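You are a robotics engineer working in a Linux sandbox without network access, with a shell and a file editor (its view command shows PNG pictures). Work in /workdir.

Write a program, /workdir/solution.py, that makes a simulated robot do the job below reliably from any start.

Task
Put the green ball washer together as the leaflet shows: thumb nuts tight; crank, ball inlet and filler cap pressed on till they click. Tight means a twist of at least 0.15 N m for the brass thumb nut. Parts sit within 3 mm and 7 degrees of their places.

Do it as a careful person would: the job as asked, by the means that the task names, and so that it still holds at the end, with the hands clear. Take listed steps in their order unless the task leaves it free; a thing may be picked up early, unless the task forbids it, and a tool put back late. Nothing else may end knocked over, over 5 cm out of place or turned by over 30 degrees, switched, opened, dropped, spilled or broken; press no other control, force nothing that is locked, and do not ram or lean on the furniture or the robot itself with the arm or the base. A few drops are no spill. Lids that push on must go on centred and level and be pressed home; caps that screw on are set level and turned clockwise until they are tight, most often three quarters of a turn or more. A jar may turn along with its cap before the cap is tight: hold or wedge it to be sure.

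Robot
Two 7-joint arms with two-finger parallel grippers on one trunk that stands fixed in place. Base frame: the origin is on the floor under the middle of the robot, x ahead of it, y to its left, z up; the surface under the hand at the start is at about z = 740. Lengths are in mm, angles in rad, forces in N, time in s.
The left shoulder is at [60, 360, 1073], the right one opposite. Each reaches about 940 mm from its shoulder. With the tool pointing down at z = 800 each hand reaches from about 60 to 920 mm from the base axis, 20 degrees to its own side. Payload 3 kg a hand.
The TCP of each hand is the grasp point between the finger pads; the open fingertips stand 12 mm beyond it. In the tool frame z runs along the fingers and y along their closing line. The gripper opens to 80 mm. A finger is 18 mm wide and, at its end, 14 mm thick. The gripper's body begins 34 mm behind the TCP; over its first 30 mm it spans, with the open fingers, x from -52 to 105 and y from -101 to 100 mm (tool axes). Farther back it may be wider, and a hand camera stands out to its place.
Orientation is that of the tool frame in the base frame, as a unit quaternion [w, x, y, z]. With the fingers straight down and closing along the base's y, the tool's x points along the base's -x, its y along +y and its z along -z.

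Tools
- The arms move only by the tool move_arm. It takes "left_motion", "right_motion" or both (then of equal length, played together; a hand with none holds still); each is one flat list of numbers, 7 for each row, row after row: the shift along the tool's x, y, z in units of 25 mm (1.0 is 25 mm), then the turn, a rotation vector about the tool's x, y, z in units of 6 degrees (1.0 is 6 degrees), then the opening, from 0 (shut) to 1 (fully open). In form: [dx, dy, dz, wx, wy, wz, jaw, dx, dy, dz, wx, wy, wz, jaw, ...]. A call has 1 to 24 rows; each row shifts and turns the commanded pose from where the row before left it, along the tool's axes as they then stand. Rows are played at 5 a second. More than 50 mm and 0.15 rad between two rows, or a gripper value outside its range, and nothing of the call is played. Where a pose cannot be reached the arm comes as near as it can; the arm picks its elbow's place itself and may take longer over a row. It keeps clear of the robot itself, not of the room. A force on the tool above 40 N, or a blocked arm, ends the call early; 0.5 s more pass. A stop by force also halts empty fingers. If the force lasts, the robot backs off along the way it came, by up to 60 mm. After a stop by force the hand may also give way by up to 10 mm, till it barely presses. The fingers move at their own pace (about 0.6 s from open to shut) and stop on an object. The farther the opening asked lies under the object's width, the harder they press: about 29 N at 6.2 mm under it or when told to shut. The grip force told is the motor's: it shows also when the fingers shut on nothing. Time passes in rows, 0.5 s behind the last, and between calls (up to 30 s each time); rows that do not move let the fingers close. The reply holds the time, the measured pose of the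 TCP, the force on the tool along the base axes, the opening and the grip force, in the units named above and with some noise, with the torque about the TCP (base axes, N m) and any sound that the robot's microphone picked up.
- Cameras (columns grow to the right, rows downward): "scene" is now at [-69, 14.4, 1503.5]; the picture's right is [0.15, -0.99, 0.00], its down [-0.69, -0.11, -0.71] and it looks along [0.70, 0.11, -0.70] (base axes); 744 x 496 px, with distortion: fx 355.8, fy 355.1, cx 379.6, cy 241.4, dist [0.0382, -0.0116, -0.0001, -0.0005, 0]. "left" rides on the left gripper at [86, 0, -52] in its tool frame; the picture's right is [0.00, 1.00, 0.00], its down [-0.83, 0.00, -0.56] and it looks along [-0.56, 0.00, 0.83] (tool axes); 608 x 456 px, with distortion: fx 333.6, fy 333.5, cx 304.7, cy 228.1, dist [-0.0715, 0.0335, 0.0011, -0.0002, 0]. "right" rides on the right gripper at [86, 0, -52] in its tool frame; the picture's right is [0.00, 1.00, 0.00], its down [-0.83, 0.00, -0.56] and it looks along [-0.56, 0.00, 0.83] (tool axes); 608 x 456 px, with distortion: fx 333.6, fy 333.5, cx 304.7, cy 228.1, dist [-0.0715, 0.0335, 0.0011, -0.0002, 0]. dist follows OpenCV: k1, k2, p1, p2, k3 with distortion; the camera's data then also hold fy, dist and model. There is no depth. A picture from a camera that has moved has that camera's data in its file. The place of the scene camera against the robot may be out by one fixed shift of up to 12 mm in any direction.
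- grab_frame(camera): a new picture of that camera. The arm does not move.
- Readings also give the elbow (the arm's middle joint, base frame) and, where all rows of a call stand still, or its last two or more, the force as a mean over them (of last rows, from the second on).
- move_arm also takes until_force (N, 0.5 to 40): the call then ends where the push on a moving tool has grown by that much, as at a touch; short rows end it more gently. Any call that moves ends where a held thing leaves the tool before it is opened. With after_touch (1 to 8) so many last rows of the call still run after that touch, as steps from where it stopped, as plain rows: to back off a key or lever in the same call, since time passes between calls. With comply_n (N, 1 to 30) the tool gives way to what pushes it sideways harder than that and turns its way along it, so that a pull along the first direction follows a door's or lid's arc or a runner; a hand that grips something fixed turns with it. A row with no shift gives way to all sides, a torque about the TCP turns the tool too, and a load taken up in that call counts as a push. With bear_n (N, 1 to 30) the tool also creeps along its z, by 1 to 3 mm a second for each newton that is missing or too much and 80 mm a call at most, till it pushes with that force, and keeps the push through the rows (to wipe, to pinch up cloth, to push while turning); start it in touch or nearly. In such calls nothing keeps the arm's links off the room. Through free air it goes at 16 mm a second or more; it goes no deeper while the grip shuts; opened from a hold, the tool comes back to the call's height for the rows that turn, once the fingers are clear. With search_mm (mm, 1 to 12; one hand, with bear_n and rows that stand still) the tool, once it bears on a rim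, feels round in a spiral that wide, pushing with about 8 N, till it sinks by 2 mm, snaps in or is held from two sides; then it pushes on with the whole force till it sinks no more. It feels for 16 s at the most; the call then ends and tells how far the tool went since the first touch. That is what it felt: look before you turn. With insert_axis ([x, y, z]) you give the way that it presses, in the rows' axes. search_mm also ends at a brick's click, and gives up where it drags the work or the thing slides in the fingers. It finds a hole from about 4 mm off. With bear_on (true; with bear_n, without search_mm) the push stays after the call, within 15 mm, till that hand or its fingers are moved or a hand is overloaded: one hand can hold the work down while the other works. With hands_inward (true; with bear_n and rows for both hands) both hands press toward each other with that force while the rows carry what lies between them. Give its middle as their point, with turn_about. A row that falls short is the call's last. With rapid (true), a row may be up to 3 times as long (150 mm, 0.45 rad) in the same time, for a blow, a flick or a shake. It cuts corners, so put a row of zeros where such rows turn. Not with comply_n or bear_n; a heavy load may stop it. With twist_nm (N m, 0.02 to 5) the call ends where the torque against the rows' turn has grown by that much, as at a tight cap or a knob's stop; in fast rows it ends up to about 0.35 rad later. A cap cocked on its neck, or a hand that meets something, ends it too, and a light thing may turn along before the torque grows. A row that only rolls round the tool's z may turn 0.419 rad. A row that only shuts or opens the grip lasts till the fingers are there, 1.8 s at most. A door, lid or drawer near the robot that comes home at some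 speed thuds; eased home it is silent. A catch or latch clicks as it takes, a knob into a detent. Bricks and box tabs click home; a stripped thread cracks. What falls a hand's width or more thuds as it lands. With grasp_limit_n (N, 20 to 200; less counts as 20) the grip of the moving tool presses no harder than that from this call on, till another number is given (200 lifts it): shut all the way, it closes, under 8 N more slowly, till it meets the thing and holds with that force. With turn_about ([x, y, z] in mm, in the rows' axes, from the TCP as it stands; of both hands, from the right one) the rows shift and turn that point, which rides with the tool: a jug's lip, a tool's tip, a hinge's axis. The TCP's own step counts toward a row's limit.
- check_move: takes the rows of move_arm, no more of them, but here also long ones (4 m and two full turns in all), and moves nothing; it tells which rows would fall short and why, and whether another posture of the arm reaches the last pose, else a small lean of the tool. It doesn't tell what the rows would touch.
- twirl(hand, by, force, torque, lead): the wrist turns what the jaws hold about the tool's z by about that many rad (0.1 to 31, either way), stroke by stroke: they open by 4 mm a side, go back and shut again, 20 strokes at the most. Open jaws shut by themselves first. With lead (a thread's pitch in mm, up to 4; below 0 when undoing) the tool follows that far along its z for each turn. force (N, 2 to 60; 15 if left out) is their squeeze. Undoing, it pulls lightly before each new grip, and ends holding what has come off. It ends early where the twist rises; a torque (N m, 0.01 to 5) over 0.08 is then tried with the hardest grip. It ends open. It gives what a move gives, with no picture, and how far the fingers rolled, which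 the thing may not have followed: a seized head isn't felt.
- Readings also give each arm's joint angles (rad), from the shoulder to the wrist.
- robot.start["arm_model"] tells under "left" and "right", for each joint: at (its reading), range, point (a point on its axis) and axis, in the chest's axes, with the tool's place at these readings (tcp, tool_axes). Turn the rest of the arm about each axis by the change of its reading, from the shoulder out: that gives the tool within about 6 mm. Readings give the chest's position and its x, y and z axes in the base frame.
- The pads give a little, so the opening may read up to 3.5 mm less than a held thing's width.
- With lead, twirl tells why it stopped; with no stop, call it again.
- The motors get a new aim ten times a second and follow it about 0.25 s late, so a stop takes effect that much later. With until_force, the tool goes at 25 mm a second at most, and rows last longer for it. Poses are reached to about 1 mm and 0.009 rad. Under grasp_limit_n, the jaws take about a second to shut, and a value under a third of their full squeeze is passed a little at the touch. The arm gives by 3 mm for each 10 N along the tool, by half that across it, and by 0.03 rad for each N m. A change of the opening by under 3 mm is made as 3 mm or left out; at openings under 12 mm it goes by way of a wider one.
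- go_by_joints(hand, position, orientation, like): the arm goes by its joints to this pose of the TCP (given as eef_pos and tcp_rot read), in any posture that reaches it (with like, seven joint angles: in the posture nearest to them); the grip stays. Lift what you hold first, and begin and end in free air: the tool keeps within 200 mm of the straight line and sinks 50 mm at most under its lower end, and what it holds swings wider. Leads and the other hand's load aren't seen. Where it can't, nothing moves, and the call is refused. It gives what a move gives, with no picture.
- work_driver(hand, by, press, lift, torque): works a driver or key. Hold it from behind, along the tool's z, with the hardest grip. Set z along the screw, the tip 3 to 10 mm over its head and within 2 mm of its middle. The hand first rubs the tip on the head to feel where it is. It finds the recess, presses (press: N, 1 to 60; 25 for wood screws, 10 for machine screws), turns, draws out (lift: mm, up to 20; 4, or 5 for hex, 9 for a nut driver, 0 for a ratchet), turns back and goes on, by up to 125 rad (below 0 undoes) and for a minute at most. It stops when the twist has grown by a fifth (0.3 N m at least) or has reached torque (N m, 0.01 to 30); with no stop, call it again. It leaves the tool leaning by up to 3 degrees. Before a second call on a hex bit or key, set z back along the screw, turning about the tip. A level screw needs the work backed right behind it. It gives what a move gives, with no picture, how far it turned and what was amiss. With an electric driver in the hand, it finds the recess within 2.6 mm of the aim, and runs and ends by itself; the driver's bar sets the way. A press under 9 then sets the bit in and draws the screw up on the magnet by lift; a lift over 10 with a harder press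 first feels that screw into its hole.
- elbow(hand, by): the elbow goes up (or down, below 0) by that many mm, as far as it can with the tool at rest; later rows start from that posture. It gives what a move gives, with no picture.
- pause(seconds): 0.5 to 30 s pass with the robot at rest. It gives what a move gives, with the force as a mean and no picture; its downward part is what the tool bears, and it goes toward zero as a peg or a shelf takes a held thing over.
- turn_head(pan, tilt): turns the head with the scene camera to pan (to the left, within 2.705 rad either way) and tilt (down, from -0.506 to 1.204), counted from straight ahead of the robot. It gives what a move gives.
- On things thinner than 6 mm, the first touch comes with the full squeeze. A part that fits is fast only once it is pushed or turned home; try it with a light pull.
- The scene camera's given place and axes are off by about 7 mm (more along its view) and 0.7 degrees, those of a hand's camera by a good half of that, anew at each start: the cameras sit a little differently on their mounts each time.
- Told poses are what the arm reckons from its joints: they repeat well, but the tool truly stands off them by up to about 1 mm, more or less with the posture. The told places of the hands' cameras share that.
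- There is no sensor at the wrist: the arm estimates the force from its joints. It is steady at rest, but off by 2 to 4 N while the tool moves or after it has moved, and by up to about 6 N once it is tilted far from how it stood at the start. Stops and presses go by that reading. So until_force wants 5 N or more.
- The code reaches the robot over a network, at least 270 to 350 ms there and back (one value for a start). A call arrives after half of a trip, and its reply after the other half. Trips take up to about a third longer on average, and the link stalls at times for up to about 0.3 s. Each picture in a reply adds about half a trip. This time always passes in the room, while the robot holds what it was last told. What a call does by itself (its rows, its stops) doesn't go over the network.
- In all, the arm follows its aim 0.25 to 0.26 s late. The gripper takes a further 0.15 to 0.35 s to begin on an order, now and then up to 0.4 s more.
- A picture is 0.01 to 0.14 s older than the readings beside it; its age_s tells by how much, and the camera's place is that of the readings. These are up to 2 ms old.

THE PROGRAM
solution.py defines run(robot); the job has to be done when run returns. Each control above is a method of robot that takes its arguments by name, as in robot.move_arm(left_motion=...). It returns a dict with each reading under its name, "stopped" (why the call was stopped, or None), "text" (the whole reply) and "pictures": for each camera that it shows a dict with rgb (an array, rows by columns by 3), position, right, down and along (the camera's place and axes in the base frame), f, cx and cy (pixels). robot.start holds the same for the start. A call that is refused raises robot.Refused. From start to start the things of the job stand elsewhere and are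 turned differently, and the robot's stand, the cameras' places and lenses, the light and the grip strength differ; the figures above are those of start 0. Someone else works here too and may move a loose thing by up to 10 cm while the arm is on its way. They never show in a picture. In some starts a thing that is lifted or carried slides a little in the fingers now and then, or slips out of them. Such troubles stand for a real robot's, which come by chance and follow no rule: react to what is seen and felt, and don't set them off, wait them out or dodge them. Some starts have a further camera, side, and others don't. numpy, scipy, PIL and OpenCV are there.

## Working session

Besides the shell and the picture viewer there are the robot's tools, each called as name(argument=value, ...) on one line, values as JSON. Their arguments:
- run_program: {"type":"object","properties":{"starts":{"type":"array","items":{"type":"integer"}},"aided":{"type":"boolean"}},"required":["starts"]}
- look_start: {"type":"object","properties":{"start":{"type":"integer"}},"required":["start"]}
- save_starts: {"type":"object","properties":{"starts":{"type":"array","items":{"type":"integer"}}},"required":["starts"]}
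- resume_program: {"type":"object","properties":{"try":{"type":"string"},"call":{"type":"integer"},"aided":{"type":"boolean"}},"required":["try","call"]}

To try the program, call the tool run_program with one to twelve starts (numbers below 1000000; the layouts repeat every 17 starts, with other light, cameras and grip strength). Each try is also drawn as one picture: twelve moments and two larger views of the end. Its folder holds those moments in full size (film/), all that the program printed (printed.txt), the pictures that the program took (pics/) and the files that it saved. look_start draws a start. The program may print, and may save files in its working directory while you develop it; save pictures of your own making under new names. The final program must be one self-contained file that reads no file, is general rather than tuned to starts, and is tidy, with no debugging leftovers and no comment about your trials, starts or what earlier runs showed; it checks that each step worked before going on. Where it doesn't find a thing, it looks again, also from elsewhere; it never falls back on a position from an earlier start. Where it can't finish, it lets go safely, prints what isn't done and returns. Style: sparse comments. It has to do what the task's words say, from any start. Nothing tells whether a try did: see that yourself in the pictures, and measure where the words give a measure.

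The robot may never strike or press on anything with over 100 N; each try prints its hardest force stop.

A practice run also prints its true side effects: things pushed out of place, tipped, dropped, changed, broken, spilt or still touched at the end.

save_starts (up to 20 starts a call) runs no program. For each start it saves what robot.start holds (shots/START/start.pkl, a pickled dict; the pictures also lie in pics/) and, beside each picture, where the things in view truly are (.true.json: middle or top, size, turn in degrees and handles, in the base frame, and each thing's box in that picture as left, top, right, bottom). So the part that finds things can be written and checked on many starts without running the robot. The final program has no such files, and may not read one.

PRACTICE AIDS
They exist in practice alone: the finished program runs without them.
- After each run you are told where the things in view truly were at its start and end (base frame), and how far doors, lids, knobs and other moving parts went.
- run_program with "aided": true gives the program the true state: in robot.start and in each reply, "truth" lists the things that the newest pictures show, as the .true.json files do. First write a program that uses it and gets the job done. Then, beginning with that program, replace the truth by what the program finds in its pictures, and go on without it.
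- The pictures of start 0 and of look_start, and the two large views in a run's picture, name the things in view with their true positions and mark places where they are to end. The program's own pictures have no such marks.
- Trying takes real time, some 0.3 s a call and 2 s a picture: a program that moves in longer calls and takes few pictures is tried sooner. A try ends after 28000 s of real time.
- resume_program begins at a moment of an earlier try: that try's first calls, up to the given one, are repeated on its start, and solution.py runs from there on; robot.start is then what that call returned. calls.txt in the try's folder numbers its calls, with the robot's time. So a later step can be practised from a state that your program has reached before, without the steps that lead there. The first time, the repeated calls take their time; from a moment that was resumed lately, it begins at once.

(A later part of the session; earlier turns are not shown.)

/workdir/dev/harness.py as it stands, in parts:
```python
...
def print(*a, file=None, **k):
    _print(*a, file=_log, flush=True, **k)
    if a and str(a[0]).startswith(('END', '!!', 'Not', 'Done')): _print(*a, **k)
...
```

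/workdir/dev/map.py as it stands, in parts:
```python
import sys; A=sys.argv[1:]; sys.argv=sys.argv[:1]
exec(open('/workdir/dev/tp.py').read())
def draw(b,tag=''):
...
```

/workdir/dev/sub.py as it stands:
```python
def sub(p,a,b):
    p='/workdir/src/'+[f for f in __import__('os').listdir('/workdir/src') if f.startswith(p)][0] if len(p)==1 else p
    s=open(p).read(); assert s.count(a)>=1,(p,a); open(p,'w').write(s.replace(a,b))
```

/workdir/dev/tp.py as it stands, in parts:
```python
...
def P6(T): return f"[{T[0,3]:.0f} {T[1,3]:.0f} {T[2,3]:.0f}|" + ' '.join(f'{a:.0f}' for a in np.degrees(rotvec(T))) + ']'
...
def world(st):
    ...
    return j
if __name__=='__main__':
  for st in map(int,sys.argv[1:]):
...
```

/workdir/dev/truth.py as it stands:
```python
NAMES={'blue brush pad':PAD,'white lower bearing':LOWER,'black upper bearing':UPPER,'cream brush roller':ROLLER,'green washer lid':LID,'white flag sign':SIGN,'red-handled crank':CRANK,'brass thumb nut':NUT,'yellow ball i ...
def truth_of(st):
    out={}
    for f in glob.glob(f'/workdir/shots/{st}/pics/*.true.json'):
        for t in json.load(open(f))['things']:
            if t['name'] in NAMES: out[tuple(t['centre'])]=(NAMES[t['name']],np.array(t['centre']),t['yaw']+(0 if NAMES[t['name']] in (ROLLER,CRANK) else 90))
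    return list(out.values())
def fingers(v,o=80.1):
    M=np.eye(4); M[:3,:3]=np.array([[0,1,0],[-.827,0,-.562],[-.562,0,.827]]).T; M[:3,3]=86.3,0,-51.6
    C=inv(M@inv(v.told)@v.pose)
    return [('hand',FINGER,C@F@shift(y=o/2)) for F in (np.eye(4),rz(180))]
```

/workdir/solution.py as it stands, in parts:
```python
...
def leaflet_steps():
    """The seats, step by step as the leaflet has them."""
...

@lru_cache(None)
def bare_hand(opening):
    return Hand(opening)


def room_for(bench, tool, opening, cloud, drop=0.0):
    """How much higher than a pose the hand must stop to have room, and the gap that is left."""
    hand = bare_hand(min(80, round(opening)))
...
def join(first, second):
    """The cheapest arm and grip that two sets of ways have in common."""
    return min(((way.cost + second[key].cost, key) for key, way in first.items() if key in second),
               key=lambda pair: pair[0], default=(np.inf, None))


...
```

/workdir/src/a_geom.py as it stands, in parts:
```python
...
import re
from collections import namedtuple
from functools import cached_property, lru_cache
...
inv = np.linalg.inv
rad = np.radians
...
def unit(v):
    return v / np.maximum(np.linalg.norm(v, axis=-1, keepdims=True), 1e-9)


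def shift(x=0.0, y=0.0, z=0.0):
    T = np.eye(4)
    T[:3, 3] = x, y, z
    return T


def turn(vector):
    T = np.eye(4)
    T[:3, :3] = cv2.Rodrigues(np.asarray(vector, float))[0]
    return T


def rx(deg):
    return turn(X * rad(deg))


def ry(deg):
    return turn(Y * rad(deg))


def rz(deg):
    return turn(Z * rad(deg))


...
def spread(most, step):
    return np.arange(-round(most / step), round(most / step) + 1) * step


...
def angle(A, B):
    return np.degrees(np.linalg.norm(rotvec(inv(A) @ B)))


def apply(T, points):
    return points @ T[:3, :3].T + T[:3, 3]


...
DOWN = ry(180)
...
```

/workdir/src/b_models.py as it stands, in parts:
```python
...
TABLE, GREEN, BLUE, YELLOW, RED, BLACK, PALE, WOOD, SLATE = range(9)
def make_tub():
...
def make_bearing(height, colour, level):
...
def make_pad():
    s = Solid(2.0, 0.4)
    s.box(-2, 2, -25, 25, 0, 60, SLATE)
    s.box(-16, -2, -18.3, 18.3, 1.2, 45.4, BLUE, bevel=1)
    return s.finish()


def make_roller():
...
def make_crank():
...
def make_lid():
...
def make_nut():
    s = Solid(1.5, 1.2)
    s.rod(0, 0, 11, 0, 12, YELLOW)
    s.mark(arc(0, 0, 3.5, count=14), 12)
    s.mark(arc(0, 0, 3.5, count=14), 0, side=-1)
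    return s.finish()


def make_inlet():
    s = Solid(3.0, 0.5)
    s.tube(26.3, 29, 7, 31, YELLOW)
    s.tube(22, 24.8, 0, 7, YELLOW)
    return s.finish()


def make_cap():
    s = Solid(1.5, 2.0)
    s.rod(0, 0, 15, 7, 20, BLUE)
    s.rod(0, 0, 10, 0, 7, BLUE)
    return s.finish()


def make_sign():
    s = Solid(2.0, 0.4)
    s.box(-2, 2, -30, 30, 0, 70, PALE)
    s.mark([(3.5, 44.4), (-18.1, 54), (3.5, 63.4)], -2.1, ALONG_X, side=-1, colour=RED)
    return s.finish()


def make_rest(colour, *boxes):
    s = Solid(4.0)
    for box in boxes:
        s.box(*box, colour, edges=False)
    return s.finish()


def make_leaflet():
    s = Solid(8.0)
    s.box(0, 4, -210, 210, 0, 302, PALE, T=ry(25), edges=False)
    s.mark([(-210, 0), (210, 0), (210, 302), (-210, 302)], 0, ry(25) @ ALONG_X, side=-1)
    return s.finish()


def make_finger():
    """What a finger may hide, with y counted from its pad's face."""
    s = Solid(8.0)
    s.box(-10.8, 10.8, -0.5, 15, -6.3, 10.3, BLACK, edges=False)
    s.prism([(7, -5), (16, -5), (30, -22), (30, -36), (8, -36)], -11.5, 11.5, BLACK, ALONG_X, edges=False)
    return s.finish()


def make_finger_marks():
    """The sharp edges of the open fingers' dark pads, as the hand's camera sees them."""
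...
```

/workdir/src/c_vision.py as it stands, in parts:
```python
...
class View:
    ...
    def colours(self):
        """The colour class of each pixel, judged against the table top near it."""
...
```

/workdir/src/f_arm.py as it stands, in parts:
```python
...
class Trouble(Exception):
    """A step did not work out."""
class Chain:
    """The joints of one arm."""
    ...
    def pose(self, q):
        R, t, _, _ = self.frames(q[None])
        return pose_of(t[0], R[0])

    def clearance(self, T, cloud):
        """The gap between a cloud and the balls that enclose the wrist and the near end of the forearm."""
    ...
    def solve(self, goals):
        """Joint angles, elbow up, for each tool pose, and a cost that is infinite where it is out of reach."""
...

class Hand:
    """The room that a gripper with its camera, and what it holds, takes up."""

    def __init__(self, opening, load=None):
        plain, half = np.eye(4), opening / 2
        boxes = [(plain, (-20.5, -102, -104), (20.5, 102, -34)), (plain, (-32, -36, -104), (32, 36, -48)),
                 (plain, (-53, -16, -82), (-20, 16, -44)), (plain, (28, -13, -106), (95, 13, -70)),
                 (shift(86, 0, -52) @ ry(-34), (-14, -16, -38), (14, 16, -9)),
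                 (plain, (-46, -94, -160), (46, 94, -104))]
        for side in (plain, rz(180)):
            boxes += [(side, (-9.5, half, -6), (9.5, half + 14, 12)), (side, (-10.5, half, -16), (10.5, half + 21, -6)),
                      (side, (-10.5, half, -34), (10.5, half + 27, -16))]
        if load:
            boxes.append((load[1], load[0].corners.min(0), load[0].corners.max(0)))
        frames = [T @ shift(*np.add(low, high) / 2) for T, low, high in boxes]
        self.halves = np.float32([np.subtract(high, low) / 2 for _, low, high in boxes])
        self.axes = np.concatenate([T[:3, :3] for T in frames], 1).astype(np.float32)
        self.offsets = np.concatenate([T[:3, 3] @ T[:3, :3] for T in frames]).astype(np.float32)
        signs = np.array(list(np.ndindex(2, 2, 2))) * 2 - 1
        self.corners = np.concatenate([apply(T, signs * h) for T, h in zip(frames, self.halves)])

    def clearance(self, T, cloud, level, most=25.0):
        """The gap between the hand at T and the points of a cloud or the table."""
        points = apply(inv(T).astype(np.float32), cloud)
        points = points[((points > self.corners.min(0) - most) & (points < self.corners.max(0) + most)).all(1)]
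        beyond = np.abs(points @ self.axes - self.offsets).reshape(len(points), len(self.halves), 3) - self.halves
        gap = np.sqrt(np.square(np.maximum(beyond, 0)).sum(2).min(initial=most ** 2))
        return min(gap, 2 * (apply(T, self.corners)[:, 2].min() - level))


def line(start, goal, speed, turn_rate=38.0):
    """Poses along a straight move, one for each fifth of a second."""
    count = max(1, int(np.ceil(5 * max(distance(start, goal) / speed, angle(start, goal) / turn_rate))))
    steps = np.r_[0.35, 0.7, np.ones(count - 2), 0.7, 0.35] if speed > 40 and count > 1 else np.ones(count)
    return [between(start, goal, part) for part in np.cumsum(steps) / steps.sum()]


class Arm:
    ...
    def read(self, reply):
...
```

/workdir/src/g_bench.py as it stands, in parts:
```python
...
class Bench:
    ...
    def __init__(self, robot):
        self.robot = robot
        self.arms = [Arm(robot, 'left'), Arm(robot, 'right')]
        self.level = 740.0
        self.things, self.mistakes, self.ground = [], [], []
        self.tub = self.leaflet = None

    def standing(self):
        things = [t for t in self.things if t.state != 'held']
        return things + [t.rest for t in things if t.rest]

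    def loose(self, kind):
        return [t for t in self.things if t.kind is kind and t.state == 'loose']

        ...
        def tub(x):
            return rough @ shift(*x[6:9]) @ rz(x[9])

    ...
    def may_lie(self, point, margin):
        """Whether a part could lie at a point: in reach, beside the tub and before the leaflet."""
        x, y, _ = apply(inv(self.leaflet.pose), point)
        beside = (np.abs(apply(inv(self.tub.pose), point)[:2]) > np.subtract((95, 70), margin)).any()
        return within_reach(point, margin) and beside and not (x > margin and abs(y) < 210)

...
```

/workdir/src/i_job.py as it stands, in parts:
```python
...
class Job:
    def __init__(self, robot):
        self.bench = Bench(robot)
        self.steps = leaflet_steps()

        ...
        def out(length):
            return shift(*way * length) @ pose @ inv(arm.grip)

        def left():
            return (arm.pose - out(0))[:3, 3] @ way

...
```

```bash
cd /workdir; export OMP_NUM_THREADS=1 OPENBLAS_NUM_THREADS=1; python3 - <<'E'
exec(open('/workdir/dev/sub.py').read())
s=open('src/f_arm.py').read()
a=s.index('class Hand:'); b=s.index('def line(')
hand=s[a:b]; open('src/f_arm.py','w').write(s[:a]+s[b:])
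hand=hand.replace('''                 (plain, (-46, -94, -160), (46, 94, -104))]''','''                 (plain, (-26, -93, -142), (26, 0, -104)), (plain, (-11, 0, -122), (11, 96, -104))]
        boxes += [(rz(yaw), (-45, -19, -160), (45, 19, -104)) for yaw in (0, 45, 90, 135)]''')
open('src/b_models.py','a').write('\n\n'+hand.rstrip()+'''


@lru_cache(None)
def bare_hand(opening):
    return Hand(min(80, opening))
''')
E
cat > src/d_kit.py <<'E'
# ---------------------------------------------------------------- the kit

UPRIGHT = np.eye(4)
HALF_TURN = (UPRIGHT, rz(180))
ROUND = tuple(rz(yaw) for yaw in range(0, 360, 15))

# A way to lie on the table: the part's pose, the colour it is then sought by, and what it rests in.
Stand = namedtuple('Stand', 'pose colour rest')


class Kind:
    """A sort of part: its shape, how it may lie (the usual way first) and how it is held.

    grips are sure enough to fit it with; spare grips only serve to move it or turn it over;
    alike are the turns that leave it looking the same.
    """

    def __init__(self, name, solid, count=0, stands=(), grips=(), spare=(), alike=(UPRIGHT,)):
        self.name, self.solid, self.count = name, solid, count
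        self.stands, self.grips, self.spare, self.alike = stands, grips, spare, alike

    def headings(self, pose, step):
        """The headings in which it looks different when it lies like that."""
        up = pose[2, :3]
        return np.arange(0, 360 / sum(up @ T[:3, :3] @ up > 0.999 for T in self.alike), step)

    def spins(self, pose):
        return len(self.headings(pose, 30)) > 1

    def nearest(self, pose, other):
        """Of the poses that look the same as this one, the one nearest to the other."""
        return min((pose @ T for T in self.alike), key=lambda T: angle(T, other))


class Thing:
    """A thing on the table; its state is 'fixed', 'loose', 'held' or 'seated'."""

    def __init__(self, kind, pose, state, rest=None):
        self.kind, self.pose, self.state, self.rest = kind, pose, state, rest
        self.range = np.inf

    @property
    def middle(self):
        return apply(self.pose, self.kind.solid.middle)


class Grip:
    """The tool's pose on a part, the width between the fingers, and how much the grip is shunned.

    In a skewed grip the part may turn as the fingers close.
    """

    def __init__(self, pose, width, cost=0.0, skewed=False):
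        self.pose, self.width, self.cost, self.skewed = pose, width, cost, skewed


class Seat:
    """A part's place on the tub.

    entry is how high above it the part first meets the washer, drop how far it may be left
    to slide by itself, short how far from home it may stop till it is pressed or screwed on,
    press the push that it may be given in the fingers to click, aside the way in which it
    clears its neighbour, and turns are the ways round in which it may sit.
    """

    def __init__(self, name, kind, pose, entry, drop=0.0, short=0.0, press=0.0, way=Z, aside=0 * Z, turns=None):
        self.name, self.kind, self.pose, self.way, self.aside = name, kind, pose, way, aside
        self.entry, self.drop, self.short, self.press = entry, drop, short, press
        self.turns = turns or kind.alike
        self.thing = None
        self.done = False


def lying(solid, colour, *turns):
    return [Stand(shift(z=-apply(T, solid.corners)[:, 2].min()) @ T, colour, None) for T in (UPRIGHT, *turns)]


def from_above(floor, width, yaws, tilts=spread(30, 10), at=UPRIGHT, cost=0.0):
    """Grips whose fingertips reach down to a height over a place on the part."""
    return [Grip(at @ shift(z=floor + 12 * np.cos(rad(tilt)) + 9.5 * abs(np.sin(rad(tilt)))) @ rz(yaw) @ ry(-tilt) @ DOWN,
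                 width, cost + abs(tilt) / 10) for yaw in yaws for tilt in tilts]


def skewed(floor, width, yaws):
    """Grips askew and leaning, for a part that is hemmed in."""
    return [Grip(shift(z=abs(lean) * 0.4) @ grip.pose @ rx(lean), width, grip.cost + 10 + abs(lean), True)
            for grip in from_above(floor, width, yaws) for lean in (0, -8, 8)]


def all_round(solid, width, at):
    """Grips that close along the y of a place on the part, from every side, with the fingertips short of its far faces."""
    corners = apply(inv(at), solid.corners)
    low, high = corners.min(0) + 1.2, corners.max(0) - 1.2
    grips = []
    for side in (quarter + slant for quarter in range(0, 360, 90) for slant in (0, 18, 33, 42, 48, 57, 72)):
        back, across = ry(side)[:3, 2], 9.5 * np.abs(ry(side)[:3, 0])
        tip = np.where(back > 0.5, np.maximum(-8 * back, low + across), -8 * back)
        tip = np.where(back < -0.5, np.minimum(tip, high - across), tip)
        grips += [Grip(at @ shift(*tip + 12 * back) @ ry(side) @ DOWN @ T, width, 6) for T in HALF_TURN]
    return [grip for grip in grips if bare_hand(width + 9).clearance(grip.pose, solid.cloud, -np.inf) > 2.5]


def pad_kind():
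    s = make_pad()
    grips = from_above(46, 50, (0, 180), spread(40, 10)) + from_above(47, 4, (90, -90), cost=4)
    spare = all_round(s, 50, shift(z=42)) + skewed(46, 50, (-15, 15, 165, 195)) + skewed(47, 14, (65, 115, -65, -115))
    return Kind('brush pad', s, 2, lying(s, BLUE, ry(90), ry(-90)), grips, spare)


def bearing_kind(name, s, grips, floor):
    middle = shift(*s.middle)
    spare = all_round(s, 13.8, middle) + all_round(s, 33.6, middle @ rz(90))
    spare += skewed(floor, 24, (-25, 0, 25)) + skewed(floor, 36, (50, 68, 90, 112, 130))
    return Kind(name, s, 2, lying(s, s.colours[0], rx(90), rx(180), ry(90)), grips, spare, HALF_TURN)


def round_kind(name, s, count, width, level, grips, turns, alike=ROUND):
    return Kind(name, s, count, lying(s, s.colours[0], *turns), grips, all_round(s, width, shift(z=level)), alike)


def roller_kind():
    s = make_roller()
    return Kind('roller', s, 1, [Stand(shift(z=32), PALE, CRADLE), *lying(s, PALE)],
                [Grip(T @ shift(z=18.5) @ DOWN, 44) for T in HALF_TURN], alike=tuple(ry(spin) for spin in range(0, 360, 10)))


def crank_kind():
    s = make_crank()
    grips = [grip for side in (90, -90) for grip in from_above(-7, 19.4, (90, -90), spread(20, 10), shift(0, -39.5, -42) @ ry(side))]
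    spare = [grip for side in (90, -90) for grip in from_above(-7, 20.4, (0, 180), at=shift(0, -10.2, 0) @ ry(side), cost=6)]
    return Kind('crank', s, 1, lying(s, RED, ry(-90), ry(90))[1:], grips, spare)


def lid_kind():
    s = make_lid()
    grips = from_above(8, 70.6, (0, 180), spread(10, 10), shift(6)) + from_above(8, 14, (90, -90), [0], shift(6))
    return Kind('lid', s, 1, lying(s, GREEN), grips)


def sign_kind():
    s = make_sign()
    grips = from_above(50, 60, (0, 180), spread(40, 10)) + from_above(50, 4, (90, -90), cost=4) + all_round(s, 60, shift(z=48))
    return Kind('sign', s, 1, [Stand(shift(z=5), WOOD, STAND), *lying(s, PALE, ry(90), ry(-90))[1:]], grips)


CRADLE = Kind('cradle', make_rest(WOOD, (-33, 33, -41, 41, 0, 5), (15, 23, -41, 41, 5, 11), (-23, -15, -41, 41, 5, 11)))
STAND = Kind('stand', make_rest(WOOD, (-20, 20, -40, 40, 0, 5), (2.5, 9, -40, 40, 5, 22), (-9, -2.5, -40, 40, 5, 22)))
TUB, LEAFLET = Kind('tub', make_tub()), Kind('leaflet', make_leaflet())
PAD, ROLLER, CRANK, LID, SIGN = pad_kind(), roller_kind(), crank_kind(), lid_kind(), sign_kind()
LOWER = bearing_kind('lower bearing', make_bearing(16, PALE, lambda z: 16 - z),
                     from_above(5, 13.8, [0]) + from_above(3, 33.6, [90]) + from_above(8, 33.6, [90], spread(30, 5), cost=5), 3)
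UPPER = bearing_kind('upper bearing', make_bearing(31, BLACK, lambda z: z),
                     from_above(15, 13.8, [0], spread(40, 10)) + from_above(17, 33.6, [90]), 14)
NUT = round_kind('thumb nut', make_nut(), 4, 22, 6,
                 from_above(3, 22, [0], [0]) + from_above(3, 22, [0], (-24, -16, -8, 8, 16, 24), cost=16),
                 [ry(90)], ROUND + tuple(T @ shift(z=12) @ rx(180) for T in ROUND))
INLET = round_kind('ball inlet', make_inlet(), 1, 58, 18, from_above(12, 58, [0], spread(20, 10)), [ry(90), ry(180)])
CAP = round_kind('filler cap', make_cap(), 1, 30, 13, from_above(10, 30, [0]), [ry(90), ry(180)])
PARTS = (LID, ROLLER, SIGN, CRANK, INLET, PAD, CAP, NUT, UPPER, LOWER)
FINGER, FINGER_MARKS = make_finger(), make_finger_marks()


def leaflet_order():
    """The seats in the order of the leaflet's steps."""
    sides = (('right', -1), ('left', 1))
    return [
        *(Seat(f'{end} brush pad', PAD, rz(yaw) @ shift(82, 0, 38.5), 62, drop=24) for end, yaw in (('far', 0), ('near', 180))),
        *(Seat(f'{side} lower bearing', LOWER, shift(0, 52.5 * y, 52), 48, drop=16) for side, y in sides),
        Seat('roller', ROLLER, shift(z=67.4), 38, drop=4),
        *(Seat(f'{side} upper bearing', UPPER, shift(0, 52.5 * y, 68), 32, drop=10, aside=y * Y) for side, y in sides),
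        Seat('crank', CRANK, shift(0, -68.4, 67.4) @ ry(-90), 14, short=6, press=12, way=-Y, turns=(UPRIGHT, ry(180))),
        Seat('lid', LID, shift(z=99.8), 17),
        *(Seat(f'{end} {side} thumb nut', NUT, shift(75 * x, 63 * y, 104.8), 12, short=8.5)
          for end, x in (('near', -1), ('far', 1)) for side, y in sides[::-x]),
        Seat('filler cap', CAP, shift(55, 0, 97.8), 7, short=4, press=25),
        Seat('ball inlet', INLET, shift(-47, 0, 97.8), 7, short=4, press=25),
        Seat('sign', SIGN, shift(5.95, 0, 104.8), 20),
    ]
E
cat > src/h_plan.py <<'E'
# ---------------------------------------------------------------- planning

REGRIP = 14.0    # what setting a part down on the way costs, in the units of Chain.solve

# A way to have a hand on a part: its cost, the part's pose at rest, the tool's pose, and whether that is in the seat.
Way = namedtuple('Way', 'cost pose tool seated')
Plan = namedtuple('Plan', 'cost thing arm grip start stop')


def room_for(bench, tool, opening, cloud, drop=0.0):
    """How much higher than a pose the hand must stop to have room, and the gap that is left."""
    hand = bare_hand(round(opening))
    for rise in np.arange(0, drop + 1, 2.0):
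        gap = hand.clearance(shift(z=rise) @ tool, cloud, bench.level - 2, 12)
        if gap > 2.2 and (gap > 3.5 or rise > drop - 2):
            return rise, min(gap, *(hand.clearance(shift(z=rise + up) @ tool, cloud, bench.level, 12) for up in (15, 40)))
    return 0.0, 0.0


def leaning(solid, pose, tool):
    """The tool's pose with the part on one edge, so that the tool stands a little straighter and the part still settles right."""
    middle = shift(*apply(pose, solid.middle))
    lean = middle @ turn(rad(9) * unit(np.cross(Z, tool[:3, 2]))) @ inv(middle)
    return shift(z=apply(pose, solid.corners)[:, 2].min() - apply(lean @ pose, solid.corners)[:, 2].min()) @ lean @ tool


def ways_to(bench, kind, pose, cloud, grips, seat=None, putting=False):
    """For each arm and grip, the cheapest way to have the hand on a part at a pose."""
    cloud = cloud[np.linalg.norm(cloud[:, :2] - pose[:2, 3], axis=1) < 350]
    options = []
    for part in [pose @ T for T in (seat.turns if seat else kind.alike)]:
        for grip in grips:
            tool = part @ grip.pose
            if tool[2, 2] < -0.5 and abs(tool[2, 1]) < 0.2:
                options.append((grip, Way(grip.cost / 2, part, tool, seat is not None)))
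                if putting and tool[2, 2] > -0.76:
                    options.append((grip, Way(grip.cost / 2 + 3, part, leaning(kind.solid, part, tool), False)))
    ways, rooms = {}, {}
    for arm in bench.arms if options else ():
        costs = arm.chain.solve([shift(z=up) @ way.tool for up in (0, 90) for _, way in options])[1].reshape(2, -1).max(0)
        for k in np.argsort(costs):
            grip, way = options[k]
            known = ways[arm, grip].cost if (arm, grip) in ways else np.inf
            if way.cost + costs[k] < known:
                if k not in rooms:
                    rooms[k] = room_for(bench, way.tool, grip.width + (6 if seat else 12), cloud, seat.drop if seat else 0)
                rise, gap = rooms[k]
                cost = way.cost + costs[k] + 0.4 * rise + 0.5 * max(0, 8 - gap) + bench.shunned[arm, grip]
                if gap > 2 and cost < known and min(arm.chain.clearance(shift(z=up) @ way.tool, cloud) for up in (rise, 90)) > 12:
                    ways[arm, grip] = way._replace(cost=cost)
    return ways


def free_spots(bench, thing, toward, count=5):
    """Bare places among the parts, where there is surely table."""
    ground = np.array(bench.ground)
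    grid = np.stack(np.meshgrid(*(np.arange(a, b, 20) for a, b in zip(ground.min(0), ground.max(0)))), -1).reshape(-1, 2)
    grid = grid[Delaunay(ground).find_simplex(grid) >= 0]
    cloud = bench.cloud(thing)
    low, high = (cKDTree(points[:, :2]).query(grid)[0] for points in (cloud, cloud[cloud[:, 2] > bench.level + 45]))
    merit = np.minimum(low, 70) + np.minimum(high, 110) - 0.25 * np.linalg.norm(grid - toward[:2], axis=1) - 0.2 * grid[:, 0]
    spots = []
    for k in np.argsort(-merit):
        if low[k] > thing.kind.solid.radius + 18 and bench.may_lie(np.r_[grid[k], bench.level], -30):
            if len(spots) < count and all(np.linalg.norm(grid[k] - other) > 70 for other in spots):
                spots.append(grid[k])
    return spots


def stopovers(bench, thing, toward, stands):
    """Poses in which a part could be set down on the way."""
    kind = thing.kind
    return [shift(x, y, bench.level) @ rz(yaw) @ shift(*-apply(stand.pose, kind.solid.middle)[:2]) @ stand.pose
            for x, y in free_spots(bench, thing, toward)
            for stand in stands if stand.rest is None for yaw in kind.headings(stand.pose, 45)]


def cheapest(thing, here, onward):
    plans = [Plan(way.cost + onward[key].cost, thing, *key, way, onward[key]) for key, way in here.items() if key in onward]
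    return min(plans, key=lambda plan: plan.cost, default=Plan(np.inf, *[None] * 5))


def by_stopovers(bench, thing, there, toward, thorough):
    """The first carry of the cheapest way to a seat on which a part is set down and taken anew."""
    kind, cloud, onward = thing.kind, bench.cloud(thing), dict(there)
    here = ways_to(bench, kind, thing.pose, cloud, [*kind.grips, *kind.spare])
    grips = [grip for _, grip in [*there, *sorted(here, key=lambda key: here[key].cost)[:40]]]
    grips = list(dict.fromkeys(grips + [grip for grip in [*kind.grips, *kind.spare] if thorough and not grip.skewed]))
    poses = stopovers(bench, thing, toward, kind.stands if thorough else kind.stands[:1]) if here else []
    stops = [ways_to(bench, kind, pose, cloud, grips, putting=True) for pose in poses]
    for ways in stops * 3:
        flat = {key: way for key, way in ways.items() if np.allclose(way.tool, way.pose @ key[1].pose)}
        rest = REGRIP + cheapest(thing, flat, onward).cost
        for key, way in ways.items():
            if way.cost + rest < (onward[key].cost if key in onward else np.inf):
                onward[key] = way._replace(cost=way.cost + rest)
    return cheapest(thing, here, onward)


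def plan_for(bench, seat):
    """The next carry on the best way from the table to a seat."""
    kind, goal, things = seat.kind, bench.tub.pose @ seat.pose, bench.loose(seat.kind)
    there = ways_to(bench, kind, goal, bench.cloud(*[t for t in things if t is seat.thing]), kind.grips, seat)
    plans = [cheapest(thing, ways_to(bench, kind, thing.pose, bench.cloud(thing), kind.grips), there) for thing in things]
    for thorough, enough in ((False, 2 * REGRIP), (True, 1000)):
        if min(plan.cost for plan in plans) > enough:
            plans += [by_stopovers(bench, thing, there, goal[:3, 3], thorough) for thing in things]
    plan = min(plans, key=lambda plan: plan.cost)
    if plan.thing is None:
        raise Trouble(f'there is no way to bring the {kind.name} to its seat')
    return plan


def swing_of(bench, arm, tool):
    """How far, either way from now, the hand can go round a nut, given the tool's pose for each angle."""
    turns = spread(240, 10)
    poses = [tool(turned) for turned in turns]
    q, cost = arm.chain.solve(poses)
    cloud, ends = bench.cloud(), []
    for step in (1, -1):
        k = len(turns) // 2
        while (0 <= k + step < len(turns) and np.isfinite(cost[k + step]) and np.abs(q[k + step] - q[k]).max() < 0.4
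               and bare_hand(30).clearance(poses[k + step], cloud, bench.level) > 1.5 and arm.chain.clearance(poses[k + step], cloud) > 12):
            k += step
        ends.append(turns[k])
    extra = max(0, ends[0] - ends[1] - 240) / 2
    return max(0, ends[0] - extra), min(0, ends[1] + extra)
E
python3 - <<'E'
exec(open('/workdir/dev/sub.py').read())
sub('a','from collections import namedtuple','from collections import Counter, namedtuple')
sub('g','''        self.tub = self.leaflet = None
''','''        self.upset, self.shunned = set(), Counter()
        self.tub = self.leaflet = None
''')
sub('i','self.steps = leaflet_steps()','self.seats = leaflet_order()')
s=open('/workdir/dev/tp.py').read()
s=s[:s.index("if __name__")]+'''def carry_out(b,seat,out):
    for n in range(6):
        if not b.loose(seat.kind): out.append(seat.name+' unseen'); return
        try: p=plan_for(b,seat)
        except Trouble: p=None
        th=p.thing if p else b.loose(seat.kind)[0]
        if th.rest: b.things.append(th.rest); th.rest=None
        if p:
            tilt=lambda T: np.degrees(np.arccos(np.clip(-T[2,2],-1,1)))*(1 if T[2,0]>=0 else -1)
            out.append(f"{''.join(w[0] for w in seat.name.split())}:{p.arm.name[0]}{p.cost:.0f}{'S' if p.grip.skewed else ''}"+(f"/t{tilt(p.start.tool):.0f}>{tilt(p.stop.tool):.0f}".replace('/t0>0','').replace('/t-0>-0',''))+('' if p.stop.seated else f"@{p.stop.pose[0,3]:.0f},{p.stop.pose[1,3]:.0f}"))
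        else: out.append(seat.name.upper()+' NONE')
        if p is None or p.stop.seated: th.pose,th.state=b.tub.pose@seat.pose,'seated'; return
        th.pose=p.stop.pose
    out.append('LOOP'); th.pose,th.state=b.tub.pose@seat.pose,'seated'
if __name__=='__main__':
  for st in map(int,sys.argv[1:]):
    j=world(st); b=j.bench; out=[]; t0=time.time()
    for seat in j.seats: carry_out(b,seat,out)
    print(st,f'{time.time()-t0:.0f}s',' '.join(out))
'''
open('/workdir/dev/tp.py','w').write(s)
E
(python3 dev/tp.py 0 1 2 3 4 5 6 7 8 > /tmp/a.txt &  python3 dev/tp.py 9 10 11 12 13 14 15 16 > /tmp/b.txt; wait); cat /tmp/a.txt /tmp/b.txt | sed 's/ l:.*fltn/ fltn/; s/ fc:.*//'
```

```text
0 10s fbp:l19/t-20>-20 nbp:l19/t30>30 rlb:r3 llb:r42S/t21>21@549,-81 llb:l3 r:r2 rub:r1 lub:r3/t-10>-10 c:r2 fltn:l7 frtn:l20/t-16>-16
1 14s fbp:l12/t-20>-20 nbp:l15/t-30>-30 rlb:r2 llb:r22@702,-123 llb:l5/t-10>-10 r:r2/t-10>-0 rub:r2 lub:r5/t-10>-10 c:r1 fltn:l3 frtn:l20/t-16>-16
2 24s fbp:l10/t-10>-10 nbp:l12/t-10>-10 rlb:r21@645,-146 rlb:r3 llb:r33S/t-20>-20@565,94 llb:l3 r:r3 rub:r1 lub:r20/t-10>-10@665,-166 lub:l2/t-10>-10 c:r2 fltn:l5 frtn:r21/t-16>-16
3 12s fbp:l10/t-10>-10 nbp:l11 rlb:r2 llb:r24/t-20>-20@584,-157 llb:l3 r:r2 rub:r1 lub:l3/t-10>-10 c:r2 fltn:l5 frtn:r21/t-16>-16
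4 25s fbp:l10/t-10>-10 nbp:l20/t30>30 rlb:r18@590,-171 rlb:l2 llb:r20/t-10>-10@590,-171 llb:l2 r:r3/t-20>-0 rub:r1 lub:r3/t-10>-10 c:r2 fltn:l5 frtn:r22/t-16>-16
5 14s fbp:l11/t-10>-10 nbp:l15 rlb:r3 llb:r18@588,-144 llb:l3 r:r4/t-20>-0 rub:r1 lub:r3/t-10>-10 c:r2 fltn:l12 frtn:r22/t-16>-16
6 13s fbp:l10/t-10>-10 nbp:l12 rlb:r3 llb:r28/t30>30@553,20 llb:l3 r:r5/t-30>-0 rub:r1 lub:r3/t-10>-10 c:r2 fltn:l3 frtn:l20/t-16>-16
7 23s fbp:l10/t-10>-10 nbp:l12/t-10>-10 rlb:r19/t-10>-10@592,-48 rlb:l2 llb:r29S/t-10>-10@592,-48 llb:l2 r:l14/t-40>-0 rub:r3/t-10>-10 lub:l5/t-20>-20 c:r8/t-20>-20 fltn:l3 frtn:l7
8 7s fbp:l12/t-20>-20 nbp:l18 rlb:r3 llb:r20/t-30>-30 r:r2 rub:r1 lub:r3/t-10>-10 c:r2 fltn:l3 frtn:l21/t-16>-16
9 12s fbp:l9 nbp:l15 rlb:l5/t-10>-10 llb:r27/t-30>-30@715,-30 llb:l2 r:l21/t-30>-0 rub:l2 lub:l13/t-30>-30 c:r6/t-20>-20 fltn:l3 frtn:l20/t-16>-16
10 20s fbp:l11/t-10>-10 nbp:l39S/t20>20@536,-62 nbp:l10 rlb:r5 llb:r17@581,-147 llb:l2 r:r3/t-10>-0 rub:r1 lub:r3/t-10>-10 c:r2 fltn:l23/t-24>-24 frtn:r22/t-8>-8
11 26s fbp:l32@730,362 fbp:l10/t-10>-10 nbp:l30/t30>30 rlb:r6 llb:r48S/t30>30@583,-118 llb:l2 r:r3/t-10>-0 rub:r1 lub:r3/t-10>-10 c:r1 fltn:l3 frtn:r21/t-16>-16
12 13s fbp:l10 nbp:l15/t30>30 rlb:r29S/t-10>-10@715,-27 rlb:l3 LEFT LOWER BEARING NONE ROLLER NONE rub:r3/t-10>-10 lub:l9/t-30>-30 c:l5 fltn:l3 frtn:r24/t24>24
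13 19s fbp:l12/t-10>-10 nbp:l14/t-20>-20 rlb:r19@556,-108 rlb:l2 llb:r5/t-10>-10 r:r2/t-10>-0 rub:r1 lub:r4/t-10>-10 c:r2 fltn:l21/t-16>-16 frtn:r22/t-16>-16
14 11s fbp:l11/t-10>-10 nbp:l20 rlb:l5/t-10>-10 llb:r55S/t-31>-31@572,26 llb:l3 r:l5/t-40>-0 rub:l1 lub:l9/t-30>-30 c:l2 fltn:l3 frtn:l6
15 12s fbp:l10/t-10>-10 nbp:l12/t10>10 rlb:r5 llb:r30/t-30>-30@631,-255 llb:r7/t-10>-10 r:r2/t-10>-0 rub:r1 lub:r3/t-10>-10 c:r1 fltn:l20/t-16>-16 frtn:r22/t-16>-16
16 8s fbp:l11/t-10>-10 nbp:l14/t-20>-20 rlb:r2 llb:l8/t-10>-10 r:r3 rub:r1 lub:r3/t-10>-10 c:r1 fltn:l4 frtn:r22/t-8>-8
```

```bash
cd /workdir; export OMP_NUM_THREADS=1 OPENBLAS_NUM_THREADS=1; cat > dev/q6.py <<'E'
import sys; sys.argv=sys.argv[:1]
exec(open('/workdir/dev/tp.py').read())
j=world(12); b=j.bench
def why(thing,grips,top=12):
    k=thing.kind; cloud=b.cloud(thing); print(k.name,P6(thing.pose)); res=[]
    tools=[(g,thing.pose@T@g.pose) for g in grips for T in k.alike]; tools=[(g,T) for g,T in tools if T[2,2]<-.5 and abs(T[2,1])<.3]
    for arm in b.arms:
        q,c=arm.chain.solve([T for g,T in tools]); c2=arm.chain.solve([shift(z=90)@T for g,T in tools])[1]
        for (g,T),c,c2 in zip(tools,c,c2):
            if np.isfinite(c):
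                h=bare_hand(round(g.width+12)); gaps={t.kind.name:round(float(h.clearance(T,apply(t.pose,t.kind.solid.cloud),0,12)),1) for t in b.standing() if t is not thing}
                res.append((min(gaps.values()),arm.name,round(c,1),round(c2,1),g.width,P6(T@DOWN),{a:v for a,v in gaps.items() if v<12},'table',round(apply(T,h.corners)[:,2].min()-740,1),'wrist',round(arm.chain.clearance(T,cloud))))
    for r in sorted(res,key=lambda r:-r[0])[:top]: print('  ',*r)
    print(len(res),'reachable')
t=max(b.loose(LOWER),key=lambda t:t.pose[0,3]); b.things=[u for u in b.things if u.kind is not LOWER or u is t]
why(t,[*LOWER.grips,*LOWER.spare],25)
b.things.remove(t); why(b.loose(ROLLER)[0],ROLLER.grips)
E
python3 dev/q6.py
```

```text
lower bearing [857 32 740|0 0 -25]
   0.0 left 7.6 6.0 13.8 [857 32 760|-40 9 150] {'tub': 0.0} table 5.0 wrist -5
   0.0 left 5.1 0.2 13.8 [857 32 760|-7 -30 -24] {'tub': 0.0} table 5.0 wrist -5
   0.0 left 7.1 6.8 13.8 [855 33 756|-44 10 149] {'tub': 0.0} table 1.2 wrist -18
   0.0 left 4.5 0.2 13.8 [855 33 756|-7 -32 -24] {'tub': 0.0} table 1.2 wrist -18
   0.0 left 14.3 12.2 13.8 [855 33 756|-56 12 146] {'tub': 0.0} table 1.2 wrist -45
   0.0 left 5.1 0.6 13.8 [855 33 756|-9 -41 -24] {'tub': 0.0} table -13.8 wrist -45
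   0.0 left 8.3 1.8 13.8 [854 33 756|-10 -47 -24] {'tub': 0.0} table -25.4 wrist -48
   0.0 left 11.8 11.0 13.8 [854 33 756|-75 17 138] {'tub': 0.0} table -4.8 wrist -57
   0.0 left 9.6 8.8 13.8 [854 33 756|-12 -56 -23] {'tub': 0.0} table -42.8 wrist -57
   0.0 left 9.6 8.8 13.8 [854 33 756|-12 -56 -23] {'tub': 0.0} table -42.8 wrist -57
   0.0 left 11.8 11.0 13.8 [854 33 756|-75 17 138] {'tub': 0.0} table -4.8 wrist -57
   0.0 left 8.3 1.8 13.8 [854 33 756|-10 -47 -24] {'tub': 0.0} table -25.4 wrist -48
   0.0 left 5.1 0.6 13.8 [855 33 756|-9 -41 -24] {'tub': 0.0} table -13.8 wrist -45
   0.0 left 14.3 12.2 13.8 [855 33 756|-56 12 146] {'tub': 0.0} table 1.2 wrist -45
   0.0 left 4.5 0.2 13.8 [855 33 756|-7 -32 -24] {'tub': 0.0} table 1.2 wrist -18
   0.0 left 7.1 6.8 13.8 [855 33 756|-44 10 149] {'tub': 0.0} table 1.2 wrist -18
   0.0 left 12.2 2.6 24 [857 32 758|-13 -28 -49] {'tub': 0.0} table 3.0 wrist -14
   0.0 left 5.8 1.0 24 [857 32 761|-6 -31 -47] {'tub': 0.0} table 2.4 wrist -6
   0.0 left 7.8 6.0 24 [857 32 758|-40 9 150] {'tub': 0.0} table 3.0 wrist -7
   0.0 left 7.7 2.9 24 [857 32 761|-43 -2 152] {'tub': 0.0, 'roller': 8.5} table 2.4 wrist -6
   0.0 left 5.3 0.2 24 [857 32 758|-7 -30 -24] {'tub': 0.0} table 3.0 wrist -7
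   0.0 left 5.6 0.7 24 [857 32 761|1 -31 -22] {'tub': 0.0, 'roller': 8.5} table 2.4 wrist -6
   0.0 left 6.9 1.0 24 [857 32 761|-14 -28 -26] {'tub': 0.0} table 2.4 wrist -9
   0.0 left 11.1 2.7 24 [857 32 758|-47 0 174] {'tub': 0.0, 'roller': 4.8} table 3.0 wrist -1
   0.0 left 7.0 2.4 24 [857 32 761|-46 12 171] {'tub': 0.0} table 2.4 wrist -7
29 reachable
roller [826 -104 772|0 0 -25]
   12.0 left 9.7 2.0 44 [813 -98 784|-11 -49 -23] {} table -1.5 wrist -33
   12.0 left 7.5 0.7 44 [816 -99 786|-9 -39 -24] {} table 19.7 wrist -2
   12.0 left 11.0 3.4 44 [813 -98 784|-66 15 142] {} table 28.9 wrist -33
   12.0 left 9.5 2.7 44 [816 -99 786|-53 12 147] {} table 30.9 wrist -2
   12.0 right 8.1 3.2 44 [816 -99 786|-9 -39 -24] {} table 19.7 wrist 86
   12.0 right 2.5 2.3 44 [818 -100 788|-7 -30 -24] {} table 32.9 wrist 90
   12.0 right 1.6 1.5 44 [821 -101 789|-4 -20 -25] {} table 34.9 wrist 104
   12.0 right 2.2 1.0 44 [823 -102 790|-2 -10 -25] {} table 36.8 wrist 185
   12.0 right 4.1 4.0 44 [812 -97 781|-79 17 136] {} table 17.4 wrist 14
   12.0 right 3.7 3.6 44 [813 -98 784|-66 15 142] {} table 28.9 wrist 34
   12.0 right 3.3 3.2 44 [816 -99 786|-53 12 147] {} table 30.9 wrist 86
   12.0 right 2.9 2.8 44 [818 -100 788|-40 9 150] {} table 32.9 wrist 90
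14 reachable
```

```bash
cd /workdir; ls; ls src dev; wc -l src/*.py
```

```text
dev
pics
runs
shots
solution.py
src
src_bak1
src_bak2
start0
v
dev:
ba.py
base.py
build.py
dims.py
ex1.py
harness.py
inhand.py
kin.py
leaflets.pkl
lib.py
log.sh
map.py
mont.py
motion.py
q1.py
q2.py
q3.py
q4.py
q5.py
q6.py
show.py
src_old
sub.py
t.py
t2.py
tools.py
tp.py
truth.py
x1.py
x2.py
x3.py
x4.py
x5.py
x6.py
x7.py
x8.py
x9.py

src:
a_geom.py
b_models.py
c_vision.py
d_kit.py
e_find.py
f_arm.py
g_bench.py
h_plan.py
i_job.py
  237 src/a_geom.py
  174 src/b_models.py
  216 src/c_vision.py
  178 src/d_kit.py
  194 src/e_find.py
  161 src/f_arm.py
  251 src/g_bench.py
  127 src/h_plan.py
  254 src/i_job.py
 1792 total
```

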